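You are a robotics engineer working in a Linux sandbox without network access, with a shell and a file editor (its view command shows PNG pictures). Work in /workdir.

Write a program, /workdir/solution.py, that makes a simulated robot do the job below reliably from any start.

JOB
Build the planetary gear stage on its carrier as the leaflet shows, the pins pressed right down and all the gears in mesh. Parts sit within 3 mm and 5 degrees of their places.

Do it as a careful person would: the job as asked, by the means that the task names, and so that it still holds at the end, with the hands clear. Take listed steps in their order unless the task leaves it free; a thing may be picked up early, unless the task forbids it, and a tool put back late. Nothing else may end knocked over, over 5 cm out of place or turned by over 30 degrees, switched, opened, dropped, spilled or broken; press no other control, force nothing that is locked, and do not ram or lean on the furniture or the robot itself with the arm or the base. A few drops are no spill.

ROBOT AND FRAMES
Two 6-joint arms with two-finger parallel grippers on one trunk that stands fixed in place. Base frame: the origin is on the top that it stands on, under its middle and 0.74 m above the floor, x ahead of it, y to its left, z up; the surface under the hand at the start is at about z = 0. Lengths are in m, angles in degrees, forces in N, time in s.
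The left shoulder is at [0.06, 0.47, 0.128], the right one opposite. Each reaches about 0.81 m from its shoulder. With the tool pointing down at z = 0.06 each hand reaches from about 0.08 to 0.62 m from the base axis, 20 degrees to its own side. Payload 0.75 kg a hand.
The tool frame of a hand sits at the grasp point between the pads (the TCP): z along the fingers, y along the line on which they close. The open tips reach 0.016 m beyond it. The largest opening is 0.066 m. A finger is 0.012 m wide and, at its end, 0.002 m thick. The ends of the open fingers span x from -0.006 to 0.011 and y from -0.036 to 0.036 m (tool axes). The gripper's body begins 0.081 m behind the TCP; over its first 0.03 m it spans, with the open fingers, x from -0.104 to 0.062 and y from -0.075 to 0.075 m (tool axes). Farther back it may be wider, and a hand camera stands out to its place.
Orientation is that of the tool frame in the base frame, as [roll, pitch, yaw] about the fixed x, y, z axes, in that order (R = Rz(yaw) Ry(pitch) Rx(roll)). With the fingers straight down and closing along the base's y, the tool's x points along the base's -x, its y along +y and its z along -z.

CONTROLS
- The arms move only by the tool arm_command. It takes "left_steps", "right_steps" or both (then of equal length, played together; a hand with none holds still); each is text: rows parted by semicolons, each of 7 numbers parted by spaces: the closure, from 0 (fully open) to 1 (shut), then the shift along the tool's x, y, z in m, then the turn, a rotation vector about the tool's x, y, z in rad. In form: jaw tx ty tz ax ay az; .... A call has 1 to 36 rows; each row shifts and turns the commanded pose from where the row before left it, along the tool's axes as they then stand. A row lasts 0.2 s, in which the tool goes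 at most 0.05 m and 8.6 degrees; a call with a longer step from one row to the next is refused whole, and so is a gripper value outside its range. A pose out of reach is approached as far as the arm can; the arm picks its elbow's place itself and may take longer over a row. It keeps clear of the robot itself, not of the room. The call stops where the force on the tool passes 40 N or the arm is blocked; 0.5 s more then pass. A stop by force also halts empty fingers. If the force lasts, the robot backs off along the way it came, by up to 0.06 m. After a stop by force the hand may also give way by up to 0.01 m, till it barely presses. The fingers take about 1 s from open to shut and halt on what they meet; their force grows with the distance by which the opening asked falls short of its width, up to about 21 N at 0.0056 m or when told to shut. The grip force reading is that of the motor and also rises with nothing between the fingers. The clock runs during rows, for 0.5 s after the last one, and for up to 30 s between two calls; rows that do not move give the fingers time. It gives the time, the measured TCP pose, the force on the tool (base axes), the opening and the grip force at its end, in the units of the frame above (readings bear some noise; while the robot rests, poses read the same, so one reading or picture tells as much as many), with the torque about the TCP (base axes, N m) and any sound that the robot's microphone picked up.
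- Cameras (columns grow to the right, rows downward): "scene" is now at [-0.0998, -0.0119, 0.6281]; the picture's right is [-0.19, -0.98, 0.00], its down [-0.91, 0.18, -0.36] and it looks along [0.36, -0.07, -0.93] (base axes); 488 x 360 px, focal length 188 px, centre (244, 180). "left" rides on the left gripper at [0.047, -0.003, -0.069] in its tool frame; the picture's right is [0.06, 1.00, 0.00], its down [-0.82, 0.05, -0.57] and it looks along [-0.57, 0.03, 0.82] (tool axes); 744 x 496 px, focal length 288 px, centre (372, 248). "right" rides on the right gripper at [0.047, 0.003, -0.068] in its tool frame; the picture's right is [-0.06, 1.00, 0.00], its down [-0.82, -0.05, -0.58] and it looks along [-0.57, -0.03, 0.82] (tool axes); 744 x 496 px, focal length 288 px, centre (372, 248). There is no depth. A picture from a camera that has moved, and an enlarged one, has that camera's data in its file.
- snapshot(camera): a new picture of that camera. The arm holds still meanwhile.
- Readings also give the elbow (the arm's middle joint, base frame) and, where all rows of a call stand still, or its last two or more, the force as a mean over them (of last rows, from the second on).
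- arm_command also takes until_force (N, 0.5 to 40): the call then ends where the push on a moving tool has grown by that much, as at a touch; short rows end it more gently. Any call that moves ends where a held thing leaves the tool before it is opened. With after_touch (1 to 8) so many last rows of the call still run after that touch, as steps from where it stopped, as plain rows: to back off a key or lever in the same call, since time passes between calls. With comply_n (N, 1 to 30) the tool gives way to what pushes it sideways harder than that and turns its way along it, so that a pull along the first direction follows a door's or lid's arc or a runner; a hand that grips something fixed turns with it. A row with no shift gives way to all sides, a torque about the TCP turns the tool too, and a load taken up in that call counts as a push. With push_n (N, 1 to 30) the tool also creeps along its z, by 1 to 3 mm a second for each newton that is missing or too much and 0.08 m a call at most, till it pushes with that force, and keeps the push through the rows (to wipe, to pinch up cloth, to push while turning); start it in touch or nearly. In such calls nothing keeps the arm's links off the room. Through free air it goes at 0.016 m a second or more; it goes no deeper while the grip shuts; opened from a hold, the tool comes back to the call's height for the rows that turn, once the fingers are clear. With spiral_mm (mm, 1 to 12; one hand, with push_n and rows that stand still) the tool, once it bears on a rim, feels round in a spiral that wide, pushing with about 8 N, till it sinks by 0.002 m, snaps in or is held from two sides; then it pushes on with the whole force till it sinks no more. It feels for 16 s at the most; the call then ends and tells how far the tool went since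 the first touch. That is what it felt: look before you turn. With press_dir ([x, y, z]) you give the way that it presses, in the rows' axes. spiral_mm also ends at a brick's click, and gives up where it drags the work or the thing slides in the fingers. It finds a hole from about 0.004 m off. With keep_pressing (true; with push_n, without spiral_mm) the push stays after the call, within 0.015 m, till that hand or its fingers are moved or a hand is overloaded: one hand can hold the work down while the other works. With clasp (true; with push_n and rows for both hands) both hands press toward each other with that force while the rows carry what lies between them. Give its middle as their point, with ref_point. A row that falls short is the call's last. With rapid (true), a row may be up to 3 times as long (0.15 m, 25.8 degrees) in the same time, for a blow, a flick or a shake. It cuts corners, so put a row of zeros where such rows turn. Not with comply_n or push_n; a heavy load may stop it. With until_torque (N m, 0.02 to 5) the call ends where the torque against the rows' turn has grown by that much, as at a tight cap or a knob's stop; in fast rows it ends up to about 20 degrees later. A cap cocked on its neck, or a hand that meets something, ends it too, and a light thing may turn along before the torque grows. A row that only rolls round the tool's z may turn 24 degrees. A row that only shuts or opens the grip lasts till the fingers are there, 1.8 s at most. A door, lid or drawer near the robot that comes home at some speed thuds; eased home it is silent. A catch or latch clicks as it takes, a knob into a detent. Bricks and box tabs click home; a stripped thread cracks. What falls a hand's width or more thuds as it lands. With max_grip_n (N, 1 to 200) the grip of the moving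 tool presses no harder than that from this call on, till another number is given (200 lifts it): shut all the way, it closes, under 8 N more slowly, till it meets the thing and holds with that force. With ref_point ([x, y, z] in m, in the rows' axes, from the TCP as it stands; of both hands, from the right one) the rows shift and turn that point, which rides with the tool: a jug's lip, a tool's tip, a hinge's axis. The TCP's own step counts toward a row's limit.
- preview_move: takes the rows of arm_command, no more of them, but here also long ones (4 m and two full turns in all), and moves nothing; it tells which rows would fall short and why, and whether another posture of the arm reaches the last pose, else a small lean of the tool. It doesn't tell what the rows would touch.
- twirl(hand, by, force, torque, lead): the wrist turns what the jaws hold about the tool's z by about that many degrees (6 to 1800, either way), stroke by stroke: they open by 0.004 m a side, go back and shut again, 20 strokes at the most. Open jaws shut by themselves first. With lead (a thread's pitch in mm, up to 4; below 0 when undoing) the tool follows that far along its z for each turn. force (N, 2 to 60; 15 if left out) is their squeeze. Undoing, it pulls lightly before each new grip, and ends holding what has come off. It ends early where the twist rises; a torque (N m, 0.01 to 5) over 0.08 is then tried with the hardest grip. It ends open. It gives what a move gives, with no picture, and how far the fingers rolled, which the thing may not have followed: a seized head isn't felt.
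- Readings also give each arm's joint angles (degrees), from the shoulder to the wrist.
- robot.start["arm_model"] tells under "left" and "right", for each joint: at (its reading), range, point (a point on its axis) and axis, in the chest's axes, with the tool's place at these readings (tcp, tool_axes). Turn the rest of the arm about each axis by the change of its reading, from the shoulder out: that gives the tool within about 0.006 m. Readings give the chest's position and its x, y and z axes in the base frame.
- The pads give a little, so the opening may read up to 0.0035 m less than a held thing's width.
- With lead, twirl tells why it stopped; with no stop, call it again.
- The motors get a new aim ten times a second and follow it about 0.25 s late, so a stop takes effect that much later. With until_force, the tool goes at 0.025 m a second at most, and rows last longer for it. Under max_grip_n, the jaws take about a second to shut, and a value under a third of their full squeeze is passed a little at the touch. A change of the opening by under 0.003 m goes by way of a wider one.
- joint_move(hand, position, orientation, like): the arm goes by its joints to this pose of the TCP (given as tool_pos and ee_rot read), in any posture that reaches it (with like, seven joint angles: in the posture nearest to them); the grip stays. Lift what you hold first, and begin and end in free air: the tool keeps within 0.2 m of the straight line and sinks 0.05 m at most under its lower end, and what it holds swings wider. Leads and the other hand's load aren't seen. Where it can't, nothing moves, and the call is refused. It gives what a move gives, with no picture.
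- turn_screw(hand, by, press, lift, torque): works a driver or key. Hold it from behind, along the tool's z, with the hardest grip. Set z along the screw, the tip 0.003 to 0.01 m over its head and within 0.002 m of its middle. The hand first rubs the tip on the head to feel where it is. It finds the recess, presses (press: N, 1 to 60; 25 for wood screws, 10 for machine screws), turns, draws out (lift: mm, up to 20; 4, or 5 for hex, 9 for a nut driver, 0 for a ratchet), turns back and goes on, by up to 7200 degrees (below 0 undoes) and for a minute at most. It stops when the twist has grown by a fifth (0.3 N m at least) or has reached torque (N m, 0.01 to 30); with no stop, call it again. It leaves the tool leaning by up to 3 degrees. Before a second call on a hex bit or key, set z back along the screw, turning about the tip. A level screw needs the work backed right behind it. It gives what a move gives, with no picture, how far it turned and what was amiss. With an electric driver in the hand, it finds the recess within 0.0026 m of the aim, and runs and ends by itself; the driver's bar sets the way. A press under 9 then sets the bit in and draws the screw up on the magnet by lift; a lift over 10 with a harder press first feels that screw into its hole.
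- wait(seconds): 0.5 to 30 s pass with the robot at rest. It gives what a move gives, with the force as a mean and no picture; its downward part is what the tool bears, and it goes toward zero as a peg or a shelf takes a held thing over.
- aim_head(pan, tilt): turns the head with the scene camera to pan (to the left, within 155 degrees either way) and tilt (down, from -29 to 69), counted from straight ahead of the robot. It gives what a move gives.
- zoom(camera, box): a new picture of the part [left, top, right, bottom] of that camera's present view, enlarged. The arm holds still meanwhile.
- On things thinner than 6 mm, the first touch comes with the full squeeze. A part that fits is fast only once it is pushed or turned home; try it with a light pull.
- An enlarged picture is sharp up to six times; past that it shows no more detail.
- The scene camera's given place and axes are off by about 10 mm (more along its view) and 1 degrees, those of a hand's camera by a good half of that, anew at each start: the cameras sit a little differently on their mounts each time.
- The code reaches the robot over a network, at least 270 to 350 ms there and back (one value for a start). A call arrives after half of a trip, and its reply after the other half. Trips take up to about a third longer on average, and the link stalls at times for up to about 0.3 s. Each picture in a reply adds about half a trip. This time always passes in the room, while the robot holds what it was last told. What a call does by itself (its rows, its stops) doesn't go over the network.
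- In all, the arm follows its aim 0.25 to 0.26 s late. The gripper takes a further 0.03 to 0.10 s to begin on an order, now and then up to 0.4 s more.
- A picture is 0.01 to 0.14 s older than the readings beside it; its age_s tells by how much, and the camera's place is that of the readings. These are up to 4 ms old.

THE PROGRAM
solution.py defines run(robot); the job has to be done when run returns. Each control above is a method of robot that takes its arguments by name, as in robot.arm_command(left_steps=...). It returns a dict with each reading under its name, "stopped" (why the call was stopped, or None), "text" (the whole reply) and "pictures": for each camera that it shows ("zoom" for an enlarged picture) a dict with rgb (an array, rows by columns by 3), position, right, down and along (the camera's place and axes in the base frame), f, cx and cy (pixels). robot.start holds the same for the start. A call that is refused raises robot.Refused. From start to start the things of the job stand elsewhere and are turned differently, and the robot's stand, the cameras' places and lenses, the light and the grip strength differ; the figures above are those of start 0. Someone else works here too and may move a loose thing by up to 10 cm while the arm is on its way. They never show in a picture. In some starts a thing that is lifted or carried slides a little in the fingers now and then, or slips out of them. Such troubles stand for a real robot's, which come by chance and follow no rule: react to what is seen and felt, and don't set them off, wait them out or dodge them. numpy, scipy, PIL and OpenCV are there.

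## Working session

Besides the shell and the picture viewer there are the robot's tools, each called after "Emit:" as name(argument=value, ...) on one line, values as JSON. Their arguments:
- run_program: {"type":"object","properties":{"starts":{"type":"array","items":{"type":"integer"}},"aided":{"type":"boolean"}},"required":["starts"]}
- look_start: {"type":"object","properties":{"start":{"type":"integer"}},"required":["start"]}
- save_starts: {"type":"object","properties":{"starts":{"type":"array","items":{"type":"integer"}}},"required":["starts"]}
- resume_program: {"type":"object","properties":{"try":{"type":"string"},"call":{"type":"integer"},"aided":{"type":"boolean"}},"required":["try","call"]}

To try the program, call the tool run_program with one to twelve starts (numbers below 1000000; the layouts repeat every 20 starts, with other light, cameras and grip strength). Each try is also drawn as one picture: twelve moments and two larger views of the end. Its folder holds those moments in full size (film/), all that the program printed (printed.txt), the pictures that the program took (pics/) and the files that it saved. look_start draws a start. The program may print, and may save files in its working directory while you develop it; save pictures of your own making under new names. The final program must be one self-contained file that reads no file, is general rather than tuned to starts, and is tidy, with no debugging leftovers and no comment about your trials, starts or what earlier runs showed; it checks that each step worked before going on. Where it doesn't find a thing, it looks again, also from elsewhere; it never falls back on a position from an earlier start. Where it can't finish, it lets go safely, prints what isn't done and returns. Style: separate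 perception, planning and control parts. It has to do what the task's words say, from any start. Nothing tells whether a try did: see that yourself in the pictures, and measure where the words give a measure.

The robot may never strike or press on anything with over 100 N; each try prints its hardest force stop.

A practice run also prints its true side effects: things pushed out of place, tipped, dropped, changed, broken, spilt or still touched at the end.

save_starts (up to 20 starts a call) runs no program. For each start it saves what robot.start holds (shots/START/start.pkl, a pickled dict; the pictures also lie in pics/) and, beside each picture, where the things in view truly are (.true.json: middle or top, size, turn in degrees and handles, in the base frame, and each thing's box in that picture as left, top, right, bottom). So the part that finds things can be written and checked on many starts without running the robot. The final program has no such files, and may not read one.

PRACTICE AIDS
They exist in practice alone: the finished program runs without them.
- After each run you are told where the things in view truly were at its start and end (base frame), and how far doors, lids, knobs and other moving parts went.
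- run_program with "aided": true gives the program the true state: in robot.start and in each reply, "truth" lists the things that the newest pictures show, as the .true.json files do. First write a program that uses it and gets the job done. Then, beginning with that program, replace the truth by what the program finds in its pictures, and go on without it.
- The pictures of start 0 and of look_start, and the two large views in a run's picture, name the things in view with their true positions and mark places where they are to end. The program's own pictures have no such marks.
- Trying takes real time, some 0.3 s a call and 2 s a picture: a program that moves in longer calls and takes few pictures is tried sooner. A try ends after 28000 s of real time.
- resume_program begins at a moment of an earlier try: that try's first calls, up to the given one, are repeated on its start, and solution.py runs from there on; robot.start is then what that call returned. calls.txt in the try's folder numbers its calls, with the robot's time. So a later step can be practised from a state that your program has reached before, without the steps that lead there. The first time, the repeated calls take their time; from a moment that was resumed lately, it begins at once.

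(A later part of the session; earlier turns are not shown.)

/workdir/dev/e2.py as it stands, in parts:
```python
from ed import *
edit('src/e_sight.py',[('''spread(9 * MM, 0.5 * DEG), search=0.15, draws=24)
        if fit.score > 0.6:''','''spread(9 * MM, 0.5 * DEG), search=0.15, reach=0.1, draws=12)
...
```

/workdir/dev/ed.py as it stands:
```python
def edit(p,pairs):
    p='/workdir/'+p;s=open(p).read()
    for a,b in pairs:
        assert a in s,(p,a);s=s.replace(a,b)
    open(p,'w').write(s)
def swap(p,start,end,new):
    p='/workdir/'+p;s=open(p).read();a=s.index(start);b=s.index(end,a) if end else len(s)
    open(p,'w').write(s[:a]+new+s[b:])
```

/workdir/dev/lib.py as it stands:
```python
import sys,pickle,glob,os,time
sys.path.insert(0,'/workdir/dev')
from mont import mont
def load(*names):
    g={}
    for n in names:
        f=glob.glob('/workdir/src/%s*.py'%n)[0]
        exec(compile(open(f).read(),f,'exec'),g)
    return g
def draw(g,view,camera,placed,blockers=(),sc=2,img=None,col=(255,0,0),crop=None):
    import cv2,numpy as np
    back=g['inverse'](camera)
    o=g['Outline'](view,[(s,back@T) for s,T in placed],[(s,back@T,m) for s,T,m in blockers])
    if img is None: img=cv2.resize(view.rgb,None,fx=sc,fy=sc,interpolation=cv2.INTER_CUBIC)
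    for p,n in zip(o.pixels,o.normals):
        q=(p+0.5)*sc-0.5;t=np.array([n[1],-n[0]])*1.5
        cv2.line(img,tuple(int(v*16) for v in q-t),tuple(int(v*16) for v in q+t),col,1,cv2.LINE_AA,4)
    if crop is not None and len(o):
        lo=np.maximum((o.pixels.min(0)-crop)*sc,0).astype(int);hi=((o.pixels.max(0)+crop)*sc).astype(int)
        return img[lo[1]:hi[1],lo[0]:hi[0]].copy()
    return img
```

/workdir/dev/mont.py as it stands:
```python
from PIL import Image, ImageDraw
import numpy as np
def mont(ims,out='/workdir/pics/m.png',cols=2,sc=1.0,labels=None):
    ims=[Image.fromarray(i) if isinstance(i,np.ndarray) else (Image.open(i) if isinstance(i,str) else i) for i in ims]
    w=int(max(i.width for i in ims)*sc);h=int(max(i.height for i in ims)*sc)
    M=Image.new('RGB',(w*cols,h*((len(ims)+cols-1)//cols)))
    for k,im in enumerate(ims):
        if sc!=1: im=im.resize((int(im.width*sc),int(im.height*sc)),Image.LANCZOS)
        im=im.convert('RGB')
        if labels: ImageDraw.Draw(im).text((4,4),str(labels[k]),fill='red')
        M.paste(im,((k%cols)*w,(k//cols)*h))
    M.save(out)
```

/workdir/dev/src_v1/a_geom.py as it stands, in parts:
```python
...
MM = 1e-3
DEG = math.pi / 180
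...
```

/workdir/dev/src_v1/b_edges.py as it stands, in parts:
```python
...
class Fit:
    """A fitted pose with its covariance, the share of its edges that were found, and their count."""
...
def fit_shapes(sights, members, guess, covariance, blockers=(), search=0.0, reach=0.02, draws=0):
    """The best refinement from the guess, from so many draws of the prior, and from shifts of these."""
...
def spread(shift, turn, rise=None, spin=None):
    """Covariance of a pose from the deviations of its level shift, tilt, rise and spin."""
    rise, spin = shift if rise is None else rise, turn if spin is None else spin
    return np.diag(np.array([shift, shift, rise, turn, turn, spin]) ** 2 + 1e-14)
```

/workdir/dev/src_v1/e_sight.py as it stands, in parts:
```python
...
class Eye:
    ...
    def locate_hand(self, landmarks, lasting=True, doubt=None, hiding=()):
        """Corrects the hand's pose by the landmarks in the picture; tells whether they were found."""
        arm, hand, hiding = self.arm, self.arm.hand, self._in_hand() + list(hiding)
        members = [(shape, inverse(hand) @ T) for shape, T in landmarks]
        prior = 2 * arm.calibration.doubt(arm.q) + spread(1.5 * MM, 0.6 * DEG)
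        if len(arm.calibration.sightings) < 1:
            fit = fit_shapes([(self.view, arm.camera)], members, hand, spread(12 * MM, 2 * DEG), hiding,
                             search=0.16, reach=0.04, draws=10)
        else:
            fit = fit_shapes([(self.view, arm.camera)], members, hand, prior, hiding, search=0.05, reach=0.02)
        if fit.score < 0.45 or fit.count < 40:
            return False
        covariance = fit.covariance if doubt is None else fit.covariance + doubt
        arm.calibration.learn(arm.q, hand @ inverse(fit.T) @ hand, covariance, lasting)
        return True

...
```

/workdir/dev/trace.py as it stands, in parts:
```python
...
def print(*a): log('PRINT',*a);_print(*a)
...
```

View /tmp/m.png

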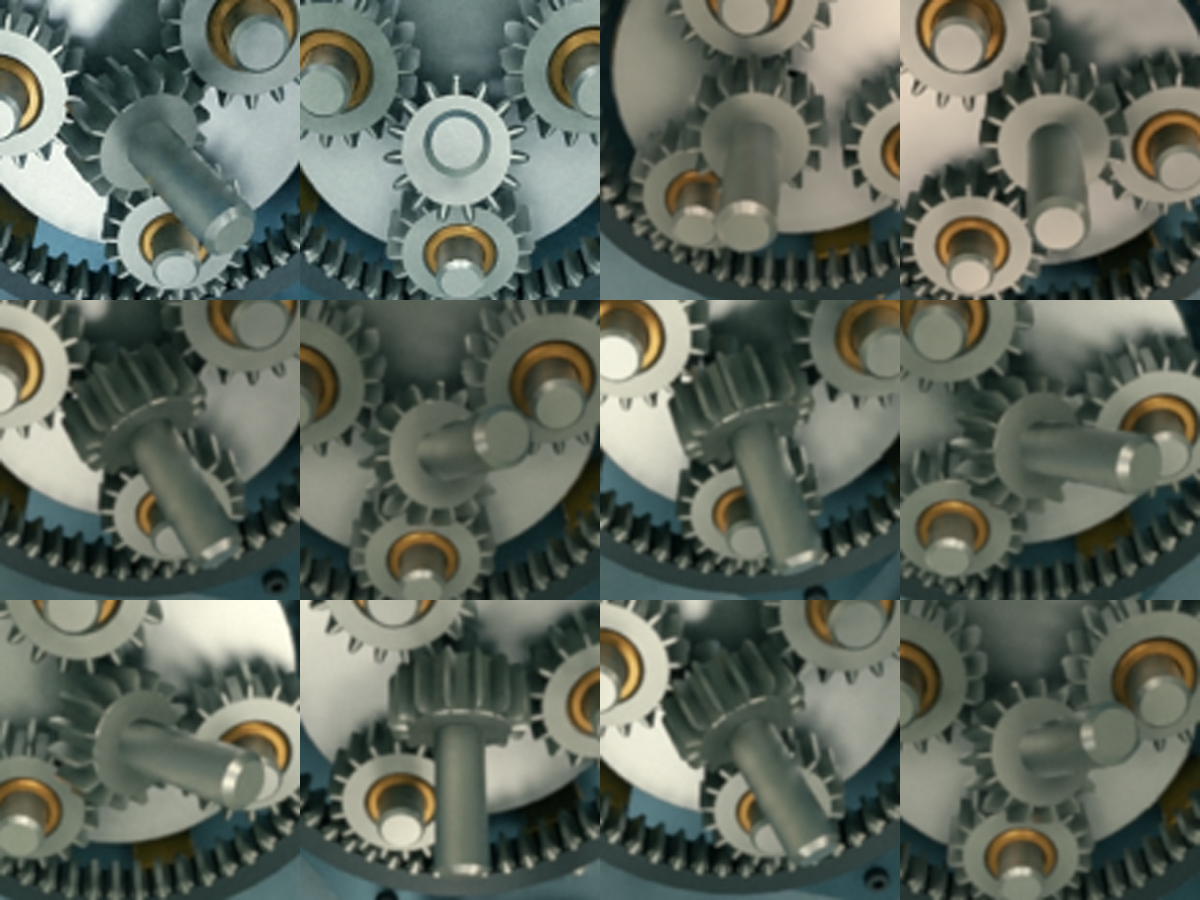

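```bash
cd /workdir/dev; python3 - <<'EOF'
from lib import *
import PIL.Image as I
L=[];N=[]
for r,cs in (('309',(197,199,209)),('310',(257,271,286,288,295,297))):
    D='/workdir/runs/022_start%s/'%r
    pics=[p for p in sorted(os.listdir(D+'pics')) if p.endswith('png') and not p.startswith('000')]
    calls=[int(l.split()[0]) for l in open(D+'calls.txt') if l.split()[-1] in('zoom','snapshot')]
    print(len(pics),len(calls),[c for c in calls if 268<c<312] if r=='310' else '')
    m=dict(zip(calls,pics))
    for c in cs:
        c=min(calls,key=lambda x:abs(x-c));L.append(I.open(D+'pics/'+m[c]).resize((420,280)));N.append('%s c%d'%(r,c))
mont(L,'/tmp/m2.png',3,labels=N)
EOF
```

```text
102 102 
119 119 [271, 272, 273, 274, 275, 276, 277, 280, 282, 285, 287, 290, 292, 295, 297, 300, 302, 308, 310]
```

View /tmp/m2.png

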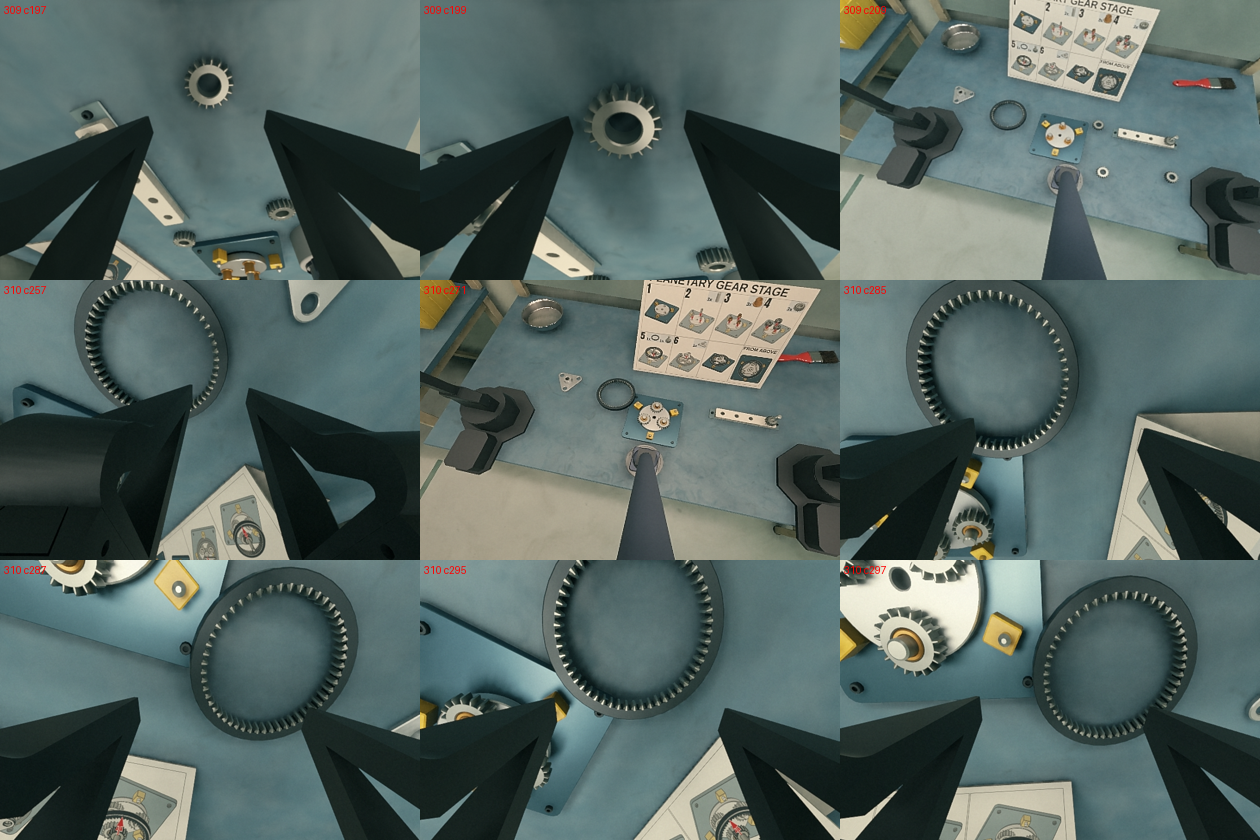

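```bash
cd /workdir/dev; cat > /tmp/e.py <<'EOF'
from ed import *
swap('src/e_sight.py','''        if len(arm.calibration.sightings) < 1:''','''        if fit.score < 0.45 or''','''        sights, fit = [(self.view, arm.camera)], Fit(hand)
        if not arm.calibration.sightings:
            fit = fit_shapes(sights, members, hand, spread(12 * MM, 2 * DEG), hiding, search=0.16, reach=0.04, draws=10)
        for search, draws in ((0.05, 0), (0.1, 6)) if arm.calibration.sightings else ():
            if fit.score < 0.6:
                fit = max(fit, fit_shapes(sights, members, hand, prior, hiding, search, draws=draws), key=Fit.worth)
''')
EOF
grep -h "fit#" ../runs/02[03]_*/log.txt | awk '$6=="fixture"||$6=="rack"{print $6,$7,substr($8,2)}' | sort -k2,2n | awk '{k=$1" "int($2*20)/20; n[k]++} END{for(k in n) print k,n[k]}' | sort;  grep -h "fit#" ../runs/02[03]_*/log.txt | awk '($6=="fixture"||$6=="rack")&&$7<0.58' | cut -c1-120 | head
```

```text
fixture 0.45 7
fixture 0.5 20
fixture 0.55 64
fixture 0.6 147
fixture 0.65 132
fixture 0.7 118
fixture 0.75 19
fixture 0.8 2
rack 0.4 1
rack 0.5 1
rack 0.55 3
rack 0.6 18
rack 0.65 29
rack 0.7 18
rack 0.75 9
 628.5 c264 p67   fit#344 v63 fixture 0.54 n738 [ 0.75  0.74 -1.07 -0.44  0.45 -0.32]
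 636.1 c267 p68   fit#357 v64 fixture 0.51 n688 [-0.32 -0.62  0.58  0.29 -0.18 -0.01]
 657.0 c276 p69   fit#358 v65 fixture 0.51 n958 [-0.28 -0.07  0.49  0.15 -0.05  0.69]
 736.4 c306 p75   fit#401 v71 fixture 0.51 n555 [-0.74 -0.06  0.07  0.03 -0.16  0.  ]
 474.6 c224 p64   fit#329 v55 fixture 0.56 n633 [ 0.08  0.18 -0.21  0.03 -0.03 -0.07]
 503.7 c237 p67   fit#345 v58 fixture 0.57 n399 [ 0.18 -0.79  0.35  0.51  0.04 -0.2 ]
 513.0 c242 p68   fit#358 v59 fixture 0.55 n394 [-0.2   0.24  0.04  0.08 -0.09 -0.05]
 517.3 c244 p69   fit#371 v60 fixture 0.54 n382 [ 0.39  0.08  0.05 -0.01 -0.02  0.01]
 536.0 c252 p70   fit#372 v61 fixture 0.54 n617 [-0.01 -0.57 -0.46  0.14  0.03  0.03]
 567.5 c267 p74   fit#401 v65 fixture 0.54 n414 [ 0.24  0.18 -0.14  0.07 -0.01  0.13]
```

```bash
cd /workdir; ls; ls src dev | head -100; wc -l src/*.py; diff -r src dev/src_v1 && echo same
```

```text
dev
pics
runs
shots
solution.py
src
start0
dev:
a.txt
b.txt
ba.py
ba2.py
base.py
bias.py
build.py
cams0.pkl
dry.py
e1.py
e2.py
e3.py
ed.py
ev.sh
fb.py
fingba.py
fixP.pkl
fixba.py
fixgeo.py
fr.py
kin.py
kinfit.py
layouts.pkl
lg.sh
lib.py
mklay.py
mont.py
mv.py
mv2.py
mv3.py
ov.py
partba.py
pb.py
pb2.py
ph.py
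ph2.py
plot.py
q1.py
q10.py
q11.py
q12.py
q13.py
q14.py
q15.py
q16.py
q17.py
q18.py
q19.py
q2.py
q20.py
q21.py
q22.py
q23.py
q3.py
q4.py
q5.py
q6.py
q7.py
q8.py
q9.py
rackba.py
reg.py
scenecams.pkl
scn.py
show.py
sm.py
solution_v1.py
src_v1
steps.py
stiff.py
t_fing.py
t_scene.py
t_scene2.py
trace.py
x1.py
x2.py
x3.py
x4.py
x5.py
x_prev.py
x_scene.py
x_steps.py

src:
a_geom.py
b_edges.py
c_parts.py
d_scene.py
e_sight.py
f_plan.py
g_linkage.py
h_arm.py
i_skills.py
j_main.py
   113 src/a_geom.py
   342 src/b_edges.py
   278 src/c_parts.py
   118 src/d_scene.py
   226 src/e_sight.py
   166 src/f_plan.py
   132 src/g_linkage.py
   200 src/h_arm.py
   264 src/i_skills.py
   177 src/j_main.py
  2016 total
same
```

```bash
cd /workdir; cat src/e_sight.py
```

```text
# ======================================================================================
# Perception: what is known of the bench, and what the cameras add to it
# ======================================================================================

COARSE = 0.8 * MM           # the size of a pixel at which the soft outlines of fallen parts show best
SPOT_RADIUS = 24 * MM       # how far round a spot a fallen part is sought
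CONVINCING = 0.1            # how much better than enough a fit is when it leaves no doubt
# What lies loose on the bench: kind, height of its plan (mm), how many places are tried, and the least score.
SPREAD_OUT = [(RING, 13, 4, 0.5), (PLATE, 5, 6, 0.6), (PLANET, 13, 10, 0.66), (BUSH, 8, 12, 0.62)]


class Part:
    """A part at the pose T. It rests on the "bench", in the "rack", in the "stage" or, after a fall, "astray"."""

    def __init__(self, kind, T, rest="bench"):
        self.kind, self.T, self.rest = kind, T, rest


class Bench:
    """Where things are. A part is either loose, built into the stage or in a hand."""

    def __init__(self):
        self.fixture = self.rack = None
        self.card = Shape()
        self.loose, self.built = [], []
        self.lost_at = None         # where a part went missing last

    def stage(self):
        return [(FIXTURE, self.fixture)] + [(part.kind.shape, part.T) for part in self.built]

    def store(self):
        return [(RACK, self.rack)] + [(part.kind.shape, part.T) for part in self.loose if part.rest == "rack"]

    def things(self, without=None):
        parts = [(part.kind.shape, part.T) for part in self.loose + self.built if part is not without]
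        return [(FIXTURE, self.fixture), (RACK, self.rack), (self.card, pose())] + parts

    def lacks(self, kind):
        return sum(part.kind is kind for part in self.loose + self.built) < sum(other is kind for other, _ in LEAFLET)

    def lose(self, part):
        self.loose.remove(part)
        self.lost_at = part.kind.centre(part.T) * [1, 1, 0]

    def distance(self, points):
        """How far each point is from the nearest thing."""
        return np.min([shape.distance(carry(inverse(T), points)) for shape, T in self.things()], 0)

    def has_room(self, kind, T, overlap):
        """Whether a part could be at T, reaching into the bench or other things only here and there, by so much."""
        points = carry(T, kind.surface)
        depths = np.maximum(-np.minimum(points[:, 2], self.distance(points)), 0)
        twins = [part.T for part in self.loose + self.built if part.kind is kind]
        return (depths.max() < overlap and depths.mean() < overlap / 6
                and all(np.linalg.norm(kind.centre(T) - kind.centre(P)) > kind.radius for P in twins))

    def survey(self, overview):
        """Takes in an overview; tells whether fixture and rack are known."""
        if self.fixture is None:
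            self.fixture = next((fit.T for fit in overview.find([(FIXTURE, pose())], 20 * MM, 120 * DEG, 2)
                                 if fit.score > 0.55), None)
        if self.rack is None:
            stored = [(kind, pose(slot)) for kind, slot in zip((PIN, PIN, PIN, SUN), RACK_SLOTS)]
            members = [(RACK, pose())] + [(kind.shape, T) for kind, T in stored]
            self.rack = next((fit.T for fit in overview.find(members, 15 * MM, 180 * DEG, 3) if fit.score > 0.5), None)
            if self.rack is not None:
                self.loose = [Part(kind, self.rack @ T, "rack") for kind, T in stored]
        if self.fixture is None or self.rack is None:
            return False
        self.card = self.card if self.card.blocks else overview.leaflet()
        self.loose = [part for part in self.loose if part.rest != "bench"]
        for kind, z, count, least in SPREAD_OUT:
            for fit in overview.find([(kind.shape, pose())], z * MM, kind.period, count):
                if fit.score > least and self.lacks(kind) and self.has_room(kind, fit.T, 8 * MM):
                    self.loose.append(Part(kind, fit.T))
        return True


def proposals(kind, spot, view, camera, bench):
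    """Rough poses of a fallen part's middle near a spot, each with the shape it would show; the likeliest first."""
    lift, back = inverse(kind.middle), inverse(camera)
    span = np.linspace(-SPOT_RADIUS, SPOT_RADIUS, 25)
    shifts = np.array([(x, y, 0) for x in span for y in span])
    floors = np.arange(0, 0.06, 12 * MM)
    gaps = bench.distance(spot + np.outer(floors - 4 * MM, UP))
    floors = floors[gaps * (floors > 0) < max(0.7 * kind.radius, 20 * MM)]
    found = []
    for T in (pose(spot + UP * z) @ resting for resting in kind.resting_poses() for z in floors):
        for shape in kind.shapes_at(T):
            outline = outline_in(view, camera, [(shape, lift)], T, ())
            if len(outline) > TELLING:
                scores = outline.match(np.eye(3), shifts @ back[:3, :3].T, 1.5)
                found += [(scores[k], shape, pose(shifts[k]) @ T) for k in highest_peaks(scores, 2)]
    for shape in (kind.shape, kind.lying):
        ranked = (T for _, its, T in sorted(found, key=lambda guess: -guess[0]) if its is shape)
        for T in itertools.islice((T for T in ranked if bench.has_room(kind, T @ lift, 9 * MM)), 50):
            yield shape, T


def seek(kind, spot, sights, bench):
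    """The best fit of a part that has fallen near a spot, on the bench or on other things, in any pose.

    Its score tells by how much it is better than enough.
    """
    sights = [(view.reduced(np.linalg.norm(camera[:3, 3] - spot) / COARSE), camera) for view, camera in sights]
    hiding, lift = [(solid, T, -3 * MM) for solid, T in bench.things()], inverse(kind.middle)
    guesses = [(shape, *shake(sights, [(shape, lift)], T, hiding))
               for sight in sights for shape, T in proposals(kind, spot, *sight, bench)]
    best = Fit(None, score=-1)
    for shape, T, _ in sorted(guesses, key=lambda guess: guess[0].enough - guess[2])[:12]:
        fit = fit_shapes(sights, [(shape, lift)], T, spread(4 * MM, 6 * DEG, 6 * MM), hiding, reach=0.02, draws=2)
        if fit.score - shape.enough > best.score and fit.count > TELLING and bench.has_room(kind, fit.T @ lift, 4 * MM):
            best = Fit(fit.T @ lift, fit.covariance, fit.score - shape.enough, fit.count)
    return best


class Eye:
    """The camera of one hand."""

    def __init__(self, arm, bench):
        self.arm, self.bench = arm, bench
        self.view = None

    def find_mount(self, view):
        """Finds how the camera sits on the hand from the fingers that it shows; tells whether it did."""
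        arm = self.arm
        fit = fit_shapes([(view, arm.reported_mount)], [(finger_shape(arm.width), pose())], pose(),
                         spread(9 * MM, 0.5 * DEG), search=0.15, reach=0.1, draws=12)
        if fit.score > 0.75:
            arm.mount = inverse(fit.T) @ arm.reported_mount
        return fit.score > 0.75

    def look(self, at=None, zoom=2.0):
        """Takes a picture, enlarged round a point if one is given."""
        box = None
        if at is not None:
            whole = self.arm.first_view
            half = whole.size / zoom / 2
            middle = np.clip(whole.pixels(carry(inverse(self.arm.camera), at)), half, whole.size - half)
            box = [int(round(value)) for value in (*(middle - half), *(middle + half))]
        self.view = self.arm.look(box)

    def _in_hand(self):
        """What rides with the hand and can hide other things."""
        arm = self.arm
        if arm.part is None:
            return [(finger_shape(arm.width), arm.hand, 1 * MM)]
        kind = arm.part.kind
        return [(finger_shape(kind.width), arm.hand, 1 * MM), (kind.shape, arm.hand @ arm.grip, 1 * MM)]

    def locate_hand(self, landmarks, lasting=True, doubt=None, hiding=()):
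        """Corrects the hand's pose by the landmarks in the picture; tells whether they were found."""
        arm, hand, hiding = self.arm, self.arm.hand, self._in_hand() + list(hiding)
        members = [(shape, inverse(hand) @ T) for shape, T in landmarks]
        prior = 2 * arm.calibration.doubt(arm.q) + spread(1.5 * MM, 0.6 * DEG)
        if len(arm.calibration.sightings) < 1:
            fit = fit_shapes([(self.view, arm.camera)], members, hand, spread(12 * MM, 2 * DEG), hiding,
                             search=0.16, reach=0.04, draws=10)
        else:
            fit = fit_shapes([(self.view, arm.camera)], members, hand, prior, hiding, search=0.05, reach=0.02)
        if fit.score < 0.45 or fit.count < 40:
            return False
        covariance = fit.covariance if doubt is None else fit.covariance + doubt
        arm.calibration.learn(arm.q, hand @ inverse(fit.T) @ hand, covariance, lasting)
        return True

    def find(self, part, shift, rise, tilt):
        """The pose of a part that is off its known one by about so much, or None."""
        kind, camera, astray = part.kind, self.arm.camera, part.rest == "astray"
        hiding = self._in_hand() + [(solid, T, -1 * MM if solid is RACK or astray else 0.5 * MM)
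                                    for solid, T in self.bench.things(without=part)]
        distance = np.linalg.norm((camera - part.T)[:3, 3])
        prior = spread(shift, tilt, rise, 5 * DEG if kind.period else 3 * DEG * math.sin(lean(part.T)))
        best, found = -CONVINCING if astray else 0, None
        for shape in kind.shapes_at(part.T):
            view = self.view.reduced(distance / COARSE) if shape is kind.lying else self.view
            fit = fit_shapes([(view, camera)], [(shape, inverse(kind.middle))], part.T @ kind.middle, prior, hiding,
                             search=2.5 * shift / distance, draws=2)
            if fit.score - shape.enough > best:
                best, found = fit.score - shape.enough, fit.T @ inverse(kind.middle)
        return found

    def find_held(self):
        """Fits the pose of the held part in the hand; it may have slid or swung between the fingers."""
        arm, kind = self.arm, self.arm.part.kind
        hiding = [(finger_shape(min(kind.width, arm.width + 2 * MM)), pose(), 0.3 * MM)]
        hiding += [(shape, inverse(arm.hand) @ T, -0.5 * MM) for shape, T in self.bench.stage()]

        def fit_near(grip, slid, draws=0):
            shift = np.array([2 * slid, 0.7, 2 * slid]) * MM
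            turn = np.array([4 if kind.wall else 1.5, 2 + slid, 3 * slid if kind.period or kind.wall else 0.01]) * DEG
            held, prior = inverse(pose(PAD)) @ grip, np.diag(np.r_[shift, turn] ** 2)
            fit = fit_shapes([(self.view, arm.mount)], [(kind.shape, held)], pose(PAD), prior, hiding,
                             search=0.04 * slid, draws=draws)
            return Fit(fit.T @ held, fit.covariance, fit.score, fit.count)

        near = fit_near(arm.grip, 1, 4)
        swung = [fit_near(pose(PAD, about_y(a)) @ pose(-PAD) @ arm.grip, 3) for a in np.arange(-40, 41, 10) * DEG]
        far = max(swung, key=lambda fit: fit.score * (fit.count > 0.6 * near.count))
        far = fit_near(fit_near(far.T, 2, 10).T, 1)
        return far if far.score > near.score + 0.05 and far.count > 0.6 * near.count else near

    def tooth_phase(self, kind, T):
        """The phase of a gear at T, as a complex number that is the nearer to length 1 the clearer it is."""
        view, camera, points = self.view, self.arm.camera, carry(T, kind.teeth.points)
        aside = np.cross(T[:3, 2], unit(points - T[:3, 3])) * MM
        pixels = np.stack([view.pixels(carry(inverse(camera), points + side * aside)) for side in (-1, 0, 1)])
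        seen = view.contains(pixels).all(0)
        for shape, place, *_ in self._in_hand() + self.bench.stage():
            back = inverse(place)
            seen &= ~shape.hides(carry(back, points + 0.5 * MM * UP), (back @ camera)[:3, 3], 0)
        left, middle, right = np.log(view.sample(view.channels[..., 0], pixels) + 1)
        total = (saturate(middle - np.maximum(left, right)) * seen) @ np.exp(1j * kind.teeth.phases)
        turn = bearing((inverse(self.bench.fixture) @ T)[:3, 0])
        return total / (abs(total) + 12) * np.exp(1j * kind.teeth.count * turn)

    def turn_to_mesh(self):
        """How far the held part has to turn for its teeth to suit the planets in the stage."""
        arm, kind = self.arm, self.arm.part.kind
        planets = [part for part in self.bench.built if part.kind is PLANET]
        if not (kind.teeth and planets):
            return 0.0
        wanted = sum(self.tooth_phase(PLANET, planet.T) for planet in planets)
        return float(np.angle(wanted * np.conj(self.tooth_phase(kind, arm.hand @ arm.grip)))) / kind.teeth.count
```

```bash
cd /workdir; cat src/j_main.py
```

```text
class Job:
    """Shares the steps out to the arms, and decides what to do when one goes wrong."""

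    def __init__(self, robot):
        self.robot, self.bench = robot, Bench()
        self.planner = Planner(self.bench)
        self.workers = [Worker(robot, name, self.bench, self.planner) for name in ("left", "right")]
        self.arms = [worker.arm for worker in self.workers]
        self.gazes = itertools.cycle([(0, 69), (14, 69), (-14, 69), (0, 58)])

    def survey(self):
        """Looks the bench over in enlarged pictures of the head camera, each time from another side."""
        for worker in self.workers:
            worker.park()
        pan, tilt = next(self.gazes)
        self.robot.aim_head(pan=pan, tilt=tilt)
        whole = View(self.robot.snapshot(camera="scene")["pictures"]["scene"])
        corners = [(x, y, 0) for x in BENCH_AREA[:, 0] for y in BENCH_AREA[:, 1]]
        corners = whole.pixels(carry(inverse(whole.reported), corners))
        low, high = np.maximum(corners.min(0), 2), np.minimum(corners.max(0), whole.size - 2)
        xs, ys = (np.linspace(a, b, count).astype(int).tolist() for a, b, count in zip(low, high, (4, 3)))
        boxes = [[left - 2, top - 2, right + 2, bottom + 2]
                 for left, right in zip(xs, xs[1:]) for top, bottom in zip(ys, ys[1:])]
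        pictures = [self.robot.zoom(camera="scene", box=box)["pictures"]["zoom"] for box in boxes]
        overview = Overview(View(stitch(pictures)))
        self.bench.survey(overview)
        return overview

    def take_turn(self, worker):
        """Makes room for an arm, and has it calibrated before its first step."""
        for other in self.workers:
            if other is not worker:
                other.park()
        if not worker.calibrated:
            worker.calibrate()
        return worker

    def nearest(self, point):
        return self.take_turn(min(self.workers, key=lambda worker: np.linalg.norm(worker.arm.linkage.shoulder - point)))

    def look_for(self, kind, spot, wide=False):
        try:
            return self.nearest(spot).look_for(kind, spot, wide)
        except Trouble as trouble:
            print(f"Looking elsewhere: {trouble}.")
            return Fit(None, score=-1)

    def search(self, kind):
        """Looks for a missing part: where the bench shows something strange, where it was lost, and in the stage.

        A doubtful find counts only if a look from other sides bears it out.
        """
        bench, best = self.bench, Fit(None, score=-0.5 * CONVINCING)
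        spots = [(spot, False) for spot in self.survey().strange_spots(bench.things())[:4]]
        for spot, wide in spots + [(bench.lost_at, True), (bench.fixture[:3, 3], True)]:
            if spot is not None and bench.lacks(kind) and best.score < CONVINCING:
                fit = self.look_for(kind, spot, wide)
                fit.score += 0 if wide else CONVINCING
                best = fit if fit.score > best.score else best
        if best.T is not None and best.score < CONVINCING:
            again = self.look_for(kind, kind.centre(best.T) * [1, 1, 0])
            agrees = again.T is not None and np.linalg.norm(kind.centre(again.T) - kind.centre(best.T)) < 4 * MM
            best = again if again.score >= CONVINCING or agrees and again.score + best.score > 0 else Fit(None)
        if best.T is not None:
            bench.loose.append(Part(kind, best.T, "astray"))

    def pick(self, parts, places, tilts):
        """Has the arm that suits best pick up one of the parts; gives its worker, or None if none can."""
        arm, part, grasp = self.planner.choose_grasp(self.arms, parts, places, tilts)
        if arm is None:
            return None
        worker = self.workers[self.arms.index(arm)]
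        if not worker.calibrated:
            self.take_turn(worker)
            return self.pick(parts, places, tilts)
        self.take_turn(worker).pick(part, grasp)
        return worker

    def rearrange(self, part):
        """Moves a part that can't be taken straight to the stage onto a free place: upright, or else lying handily."""
        kind, near, toppled = part.kind, part.T[:3, 3], lean(part.T) > 50 * DEG
        if kind is PIN and toppled:
            part.T = self.planner.handier_end_up(self.arms, part)
        places = self.planner.free_places(kind, near)
        worker = self.pick([part], places, STEEP_TILTS if toppled else TILTS)
        if worker is None and kind.lying:
            places = self.planner.lying_places(self.arms, kind, near)
            worker = self.pick([part], places, SIDE_TILTS)
        if worker is None:
            self.bench.lose(part)
            raise Trouble(f"neither arm can take hold of the {kind.name}")
        worker.set_down(places)

    def fetch(self, kind, home):
        """Has a part of this kind picked up, a stray one first; gives the worker that holds it."""
        for _ in range(3):
            parts = [part for part in self.bench.loose if part.kind is kind]
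            parts = [part for part in parts if part.rest in ("stage", "astray")] or parts
            if not parts:
                raise Trouble(f"no loose {kind.name} is found")
            worker = self.pick(parts, [home], TILTS) if lean(parts[0].T) < 50 * DEG else None
            if worker is not None:
                return worker
            self.rearrange(parts[0])
        raise Trouble(f"neither arm can take the {kind.name} to its place")

    def is_home(self, kind, home):
        """Looks again, from elsewhere, at a loose part that may be at home already; tells whether it is."""
        for part in self.bench.loose:
            if part.kind is kind and np.linalg.norm((part.T - home)[:3, 3]) < 6 * MM:
                worker, top = self.nearest(home[:3, 3]), carry(home, UP * kind.height)
                worker.travel(self.planner.viewpoint(worker.arm, top, 0.05, 40 * DEG))
                return worker.finish(part, home)
        return False

    def install(self, kind, home):
        worker = next((worker for worker in self.workers if worker.holds()), None)
        if worker is None:
            if self.bench.lacks(kind):
                self.search(kind)
            if self.is_home(kind, home):
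                return
            worker = self.fetch(kind, home)
        if not worker.finish(worker.place(home), home):
            raise Trouble(f"the {kind.name} doesn't sit in its place")

    def recover(self, put_down):
        """After trouble: a part that has fallen is looked for; one that is still held may be put down."""
        for worker in self.workers:
            if worker.arm.part is not None:
                worker.arm.set_fingers(0)
                if not worker.holds():
                    self.bench.lose(worker.release(worker.arm.part.kind.opening))
                elif put_down:
                    worker.set_down()

    def step(self, kind, home):
        for attempt in range(10):
            try:
                self.recover(put_down=attempt % 3 == 2)
                return self.install(kind, home)
            except Trouble as trouble:
                print(f"Trying again: {trouble}.")
        raise Trouble(f"the {kind.name} couldn't be fitted")

    def build(self):
        for _ in range(4):
            if self.bench.fixture is None or self.bench.rack is None:
                self.survey()
        if self.bench.fixture is None or self.bench.rack is None:
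            raise Trouble("the fixture or the rack isn't found")
        for kind, spot in LEAFLET:
            self.step(kind, self.bench.fixture @ pose(spot + UP * kind.seat))

    def clear_away(self):
        """Puts down what is still held, and takes both hands away from the work."""
        for worker in self.workers:
            try:
                if worker.holds():
                    worker.set_down()
                worker.park()
            except (Trouble, self.robot.Refused) as trouble:
                print(f"The {worker.arm.name} arm isn't parked: {trouble}.")


def run(robot):
    job = Job(robot)
    try:
        job.build()
    except (Trouble, robot.Refused) as trouble:
        print(f"Giving up: {trouble}.")
    finally:
        job.clear_away()
    left = [kind.name for kind, _ in LEAFLET[len(job.bench.built):]]
    print("Not fitted: " + ", ".join(left) + "." if left else "The gear stage is built.")
```

```bash
cd /workdir; cat src/i_skills.py; cat dev/ed.py; cat dev/x3.py dev/x5.py; cat dev/build.py
```

```text
# ======================================================================================
# Control: the steps of the job
# ======================================================================================

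class Worker:
    """One arm with its camera, and what it can do."""

    def __init__(self, robot, name, bench, planner):
        self.arm = Arm(robot, name)
        self.eye = Eye(self.arm, bench)
        self.bench, self.planner = bench, planner
        self.parked = False
        self.sides = itertools.cycle([(55, -55), (-25, 80), (25, -80), (0, 60), (-60, 0), (80, 20), (-20, -80)])

    @property
    def calibrated(self):
        return len(self.arm.calibration.sightings) >= 3

    def _rest_pose(self, turn):
        return pose(self.arm.linkage.shoulder * [1, 1, 0] + 0.3 * heading(turn) + 0.33 * UP,
                    about_z(turn) @ about_y(math.pi))

    def park(self):
        """Takes the arm up and out of the head camera's view."""
        arm = self.arm
        if not self.parked:
            if arm.hand[2, 3] < 0.2:
                self.travel(self._rest_pose(arm.q[0]))
            stops = [arm.q] + [arm.linkage.joints(self._rest_pose(turn)) for turn in (arm.q[0], 0)]
            arm.follow([q for a, b in zip(stops, stops[1:]) for q in arm.swing(a, b)])
            self.parked = True

    def travel(self, goal, margin=15 * MM):
        self.parked = False
        routes = () if goal is None else (self.planner.route(self.arm, goal, gap) for gap in (margin, 4 * MM))
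        route = next((route for route in routes if route is not None), None)
        if route is None:
            raise Trouble(f"the {self.arm.name} arm finds no clear way")
        if not self.arm.follow(route):
            raise Trouble(f"the {self.arm.name} arm was stopped on its way")

    def calibrate(self):
        """Learns the camera's mount from the fingers, and the joints' errors from views of the fixture."""
        arm, eye = self.arm, self.eye
        mounted, carrier = eye.find_mount(arm.first_view), carry(self.bench.fixture, UP * 26 * MM)
        for height, turn in ((0.17, 0), (0.12, 40), (0.12, -40), (0.15, 20), (0.2, -20), (0.15, -30), (0.1, 0)):
            self.travel(self.planner.viewpoint(arm, carrier, height, turn * DEG), 40 * MM)
            eye.look()
            mounted = mounted or eye.find_mount(eye.view)
            if mounted:
                eye.locate_hand(self.bench.stage())
            if self.calibrated:
                return
        raise Trouble(f"the {arm.name} hand's camera doesn't find the fixture")

    def look_for(self, kind, spot, wide):
        """Looks at a spot from two sides; gives the best fit of a part that has fallen there or, if wide, near by."""
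        sights, best = [], Fit(None, score=-1)
        self.arm.set_fingers(WIDEST)
        for turn in next(self.sides):
            self.travel(self.planner.viewpoint(self.arm, spot, 0.13, turn * DEG), 40 * MM)
            self.eye.look(spot, 1.5)
            sights.append((self.eye.view, self.arm.camera))
        for step in sorted(itertools.product((-1, 0, 1), (-1, 0, 1), [0]), key=np.linalg.norm)[:9 if wide else 1]:
            if best.score < CONVINCING:
                fit = seek(kind, spot + 1.8 * SPOT_RADIUS * np.array(step), sights, self.bench)
                best = fit if fit.score > best.score else best
        return best

    def _sight(self, part, shift):
        """Finds where a loose part is, as this arm has to reach for it."""
        self.eye.look()
        if part.rest in ("rack", "stage"):
            self.eye.locate_hand(self.bench.store() if part.rest == "rack" else self.bench.stage(),
                                 doubt=spread(1 * MM, 0.3 * DEG))
        standing = lean(part.T) < 5 * DEG
        lying = abs(lean(part.T) - 95 * DEG) < 25 * DEG and part.kind.lowest(part.T) < 6 * MM
        shift, rise = (1 * MM, 0.5 * MM) if part.rest == "rack" else (shift, (1.5 if lying else 3) * MM)
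        T = self.eye.find(part, shift, rise, 0.7 * DEG if standing else 2 * DEG)
        if T is None:
            self.bench.lose(part)
            raise Trouble(f"the {part.kind.name} isn't where it was")
        part.T = levelled(T, part.kind.height / 2) if standing else raised(T, -part.kind.lowest(T) * lying)

    def holds(self):
        """Whether the fingers are shut on their part."""
        arm = self.arm
        return arm.part is not None and arm.part.kind.width - 5 * MM < arm.width < arm.part.kind.width + 6 * MM

    def pick(self, part, grasp):
        arm, kind = self.arm, part.kind
        arm.set_fingers(kind.opening)
        self.travel(raised(part.T @ grasp, 0.06))
        self._sight(part, 6 * MM)
        if not arm.move(raised(part.T @ grasp, 6 * MM)):
            raise Trouble(f"the hand was stopped on its way to the {kind.name}")
        self._sight(part, 2 * MM)
        arm.poise(part.T @ grasp, PAD, 0, 1.2 * MM, 2 * DEG, tries=4)
        arm.part, arm.grip = part, inverse(arm.hand) @ part.T
        arm.grip[1, 3] = inverse(grasp)[1, 3]
        self.bench.loose.remove(part)
        arm.set_fingers(0)
        if not (self.holds() and arm.move(raised(arm.hand, kind.hover), 0.008) and self.holds()):
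            self.bench.lose(self.release(kind.opening))
            raise Trouble(f"the {kind.name} wasn't picked up")

    def _sight_grip(self):
        """Brings the held part's pose in the hand up to date from a close view; tells whether it was seen."""
        arm = self.arm
        self.eye.look(carry(arm.hand @ arm.grip, np.zeros(3)), 1.0 if arm.part.kind.wall else 1.6)
        fit = self.eye.find_held()
        if fit.score > 0.4:
            arm.grip = fit.T
        return fit.score > 0.4

    def _seated(self, home):
        """The hand's pose that has the held part at home, turned as little as may be."""
        arm, period = self.arm, self.arm.part.kind.period
        turn = bearing((inverse(home) @ levelled(arm.hand @ arm.grip))[:3, 0])
        turn = round(turn / period) * period if period else turn + self.eye.turn_to_mesh()
        return home @ upright(0, 0, 0, turn) @ inverse(arm.grip)

    def _aim(self, home):
        """Poises the held part over its first guide; gives the hand's pose for the seated part."""
        arm, kind = self.arm, self.arm.part.kind
        for k in range(5):
            if not self._sight_grip():
                raise Trouble(f"the {kind.name} isn't seen in the hand")
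            if not self.eye.locate_hand(self.bench.stage(), lasting=k < 2):
                raise Trouble(f"the place for the {kind.name} isn't seen")
            seated, foot = self._seated(home), arm.grip[:3, 3]
            if np.isinf(self.planner.place_costs(arm, [seated])[0]):
                raise Trouble(f"the {kind.name} has slid in the fingers")
            entry = raised(seated, kind.gates[0] - 1 * MM)
            if k and arm.poise(entry, foot, 4 * MM, (0.8 + 0.15 * k) * MM, 1.2 * kind.play, tries=0):
                break
            arm.poise(entry, foot, 4 * MM, 0.7 * MM, 0.7 * kind.play, tries=4)
        return seated

    def _short_of(self, seated):
        foot = self.arm.grip[:3, 3]
        return carry(self.arm.hand, foot)[2] - carry(seated, foot)[2]

    def _work_down(self, seated, height):
        """Wriggles the part until it is no more than this height over its seat; tells whether it is."""
        arm = self.arm
        for force, shift in ((2.0, 1.2 * MM), (3.0, 2.0 * MM)):
            if self.holds() and self._short_of(seated) > height:
                arm.wriggle(seated, arm.grip[:3, 3], force, shift, 1.5 * arm.part.kind.play)
        return self.holds() and self._short_of(seated) <= height

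    def _feed(self, seated):
        """Feels the part into one guide after the other, never far beyond where it can stop."""
        arm, gates = self.arm, self.arm.part.kind.gates
        for gate in gates:
            if gate == gates[0]:
                arm.dip(raised(seated, gate - 6 * MM), arm.grip[:3, 3])
            elif self._short_of(seated) > gate - 4 * MM:
                arm.lower(raised(seated, gate - 6 * MM))
            if not self._work_down(seated, gate - 3 * MM):
                return False
        arm.lower(seated, 3.0)
        self._work_down(seated, 2 * MM)
        return self.holds() and self._short_of(seated) < gates[-1] - 5 * MM

    def place(self, home):
        """Brings the held part home in the stage and lets go of it there."""
        arm, kind = self.arm, self.arm.part.kind
        goal = self.planner.choose_place(arm, [home])
        self.travel(None if goal is None else raised(goal, kind.hover), 10 * MM)
        for _ in range(3):
            seated = self._aim(home)
            arm.heard = ""
            if self._feed(seated):
                break
            if not self.holds():
                raise Trouble(f"the {kind.name} slipped out of the fingers")
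            arm.move(raised(seated, kind.gates[0] + 6 * MM), 0.008)
        else:
            raise Trouble(f"the {kind.name} doesn't go down")
        for force in (4.5, 7.0):
            if kind is PIN and "snap" not in arm.heard:
                arm.wriggle(seated, arm.grip[:3, 3], force, 1 * MM, 5 * DEG)
        part = self.release(kind.parting)
        part.rest = "stage"
        return part

    def set_down(self, places=None):
        """Puts the held part on one of the places, or upright on a free one; failing that, on what is under it."""
        arm, kind = self.arm, self.arm.part.kind
        goal = self.planner.choose_place(arm, places or self.planner.free_places(kind, arm.hand[:3, 3]))
        try:
            self.travel(None if goal is None else raised(goal, 25 * MM), 10 * MM)
            place = goal @ arm.grip
            self._sight_grip()
            arm.move(raised(place, 12 * MM) @ inverse(arm.grip), 0.008)
        except Trouble as trouble:
            print(f"Setting the {kind.name} down on the spot: {trouble}.")
        goal = arm.hand
        while self.holds() and self._short_of(goal) < 2 * MM and kind.lowest(goal @ arm.grip) > -12 * MM:
            goal = raised(goal, -3 * MM)
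            arm.lower(goal, 1.0)
        self.release(kind.opening).rest = "astray"

    def release(self, width):
        """Lets go of the part, which is loose from then on, and rises until the fingertips are over it."""
        arm, kind = self.arm, self.arm.part.kind
        arm.follow([arm.q])
        arm.set_fingers(width)
        part, arm.part = arm.part, None
        part.T = arm.hand @ arm.grip
        self.bench.loose.append(part)
        arm.move(raised(arm.hand, max(kind.hover, kind.height + 12 * MM) - kind.grip), 0.008)
        return part

    def inspect(self, part, home):
        """Looks at a loose part in the stage; tells whether it sits at home."""
        kind = part.kind
        self.arm.set_fingers(min(kind.opening + 10 * MM, WIDEST))
        self.eye.look(home[:3, 3], 1.0 if kind.wall else 1.6)
        self.eye.locate_hand(self.bench.stage(), lasting=False, hiding=[(kind.shape, home, 1 * MM)])
        for height in (0, 7 * MM):
            part.T = raised(home, height)
            T = self.eye.find(part, 0.3 * MM, 3 * MM, 2 * DEG)
            if T is not None:
                part.T = T
                return np.linalg.norm(kind.centre(T) - kind.centre(home)) < 2.5 * MM and lean(T) < 4 * DEG
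        part.T = home
        self.bench.lose(part)
        raise Trouble(f"the {kind.name} isn't seen in its place")

    def press(self, part):
        """Presses with the shut fingertips on a pin until it snaps, or on the high side of a ring."""
        arm, kind = self.arm, part.kind
        spot = carry(part.T, kind.wall * heading(bearing(part.T[2, :2])) + UP * kind.height)
        touches = [pose(spot, about_z(yaw) @ about_y(math.pi)) @ pose(-FINGERTIP) for yaw in YAWS]
        costs = self.planner.costs(arm, [raised(T, 10 * MM) for T in touches], 0, 10 * MM)
        touch = touches[np.argmin(costs + [np.linalg.norm(rotvec(T @ inverse(arm.hand))) for T in touches])]
        self.travel(raised(touch, 10 * MM), 6 * MM)
        arm.set_fingers(0)
        self.eye.look()
        self.eye.locate_hand(self.bench.stage(), lasting=False)
        arm.poise(touch, FINGERTIP, 3 * MM, 1.0 * MM, 5 * DEG, tries=4)
        arm.dip(raised(touch, -2 * MM), FINGERTIP)
        for force in (6.0, 10.0, 15.0) if kind is PIN else (3.0, 4.0, 5.0):
            if "snap" not in arm.heard:
                touch = raised(touch, carry(arm.hand, FINGERTIP)[2] - carry(touch, FINGERTIP)[2])
                arm.follow([arm.calibration.joints(touch)] * 6, force * np.array([0.5, 0.7, 0.9, 1, 1, 1]))
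        arm.follow([arm.q])
        arm.move(raised(arm.hand, 20 * MM), 0.008)

    def finish(self, part, home):
        """Checks that a part sits at home, pressing a pin or ring that doesn't quite; tells whether it is built in."""
        seated = self.inspect(part, home)
        if {PIN: not (seated and "snap" in self.arm.heard), RING: not seated or lean(part.T) > 2 * DEG}.get(part.kind):
            self.press(part)
            seated = self.inspect(part, home)
        if seated:
            part.T, part.rest = home, "stage"
            self.bench.loose.remove(part)
            self.bench.built.append(part)
        return seated
def edit(p,pairs):
    p='/workdir/'+p;s=open(p).read()
    for a,b in pairs:
        assert a in s,(p,a);s=s.replace(a,b)
    open(p,'w').write(s)
def swap(p,start,end,new):
    p='/workdir/'+p;s=open(p).read();a=s.index(start);b=s.index(end,a) if end else len(s)
    open(p,'w').write(s[:a]+new+s[b:])
# whole job with practice drops; DROPS[start x] = {step: share of the route}
_run=run
_place=Worker.place
DROPPED=set()
def _pl(s,home):
    n=len(s.bench.built)
    if n in STATE['plan'] and n not in DROPPED:
        DROPPED.add(n);arm=s.arm;goal=raised(s.planner.choose_place(arm,[home]),arm.part.kind.hover);route=s.planner.route(arm,goal,10*MM)
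        arm_drop(arm,int(STATE['plan'][n]*len(route)));log('PRACTICE DROP',arm.part.kind.name,STATE['plan'][n])
    return _place(s,home)
Worker.place=_pl
def run(robot):
    t0=time.time();rng=np.random.default_rng(int(abs(robot.start['left_tool_pos'][0])*1e4)+SEED)
    STATE['plan']={int(n):round(rng.uniform(0.15,0.9),2) for n in (rng.integers(0,3),rng.integers(3,6),rng.integers(6,9),9,10,11) if rng.random()<0.75}
    _print(STATE['plan'])
    try: _run(Spy(robot))
    except Exception: log(traceback.format_exc());_print(LOG[-1][-250:])
    dump();_print('real %.0f'%(time.time()-t0))
SEED=0
_feed=Worker._feed;_wr=Arm.wriggle
def _fd(s,seated):
    if len(s.bench.built)==STATE.get('press'):
        STATE['press']=None;STATE['nopush']=True;arm=s.arm;g=arm.part.kind.gates[0];arm.dip(raised(seated,g-6*MM),arm.grip[:3,3]);return s._work_down(seated,g-3*MM)
    STATE['nopush']=False
    return _feed(s,seated)
Worker._feed=_fd
Arm.wriggle=lambda s,T,p,force,*a: True if STATE.get('nopush') and force>4 else _wr(s,T,p,force,*a)
def run(robot):
    t0=time.time();rng=np.random.default_rng(int(abs(robot.start['left_tool_pos'][0])*1e4)+5)
    STATE['plan']={int(n):round(rng.uniform(0.15,0.9),2) for n,p in ((rng.integers(6,9),0.6),(9,0.6),(10,1),(11,0.6)) if rng.random()<p}
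    _print(STATE['plan'])
    try: _run(Spy(robot))
    except Exception: log(traceback.format_exc());_print(LOG[-1][-250:])
    dump();_print('real %.0f'%(time.time()-t0))
import sys,glob
# usage: build.py [extra dev files...]; '-only a_,e_' restricts the src parts
args=sys.argv[1:]
parts=sorted(glob.glob('/workdir/src/*.py'))
if args and args[0]=='-only':
    parts=[p for p in parts if p.split('/')[-1][:2] in args[1].split(',')];args=args[2:]
open('/workdir/solution.py','w').write(''.join(open(p).read() for p in parts)+''.join('\n\n'+open(a).read() for a in args))
```

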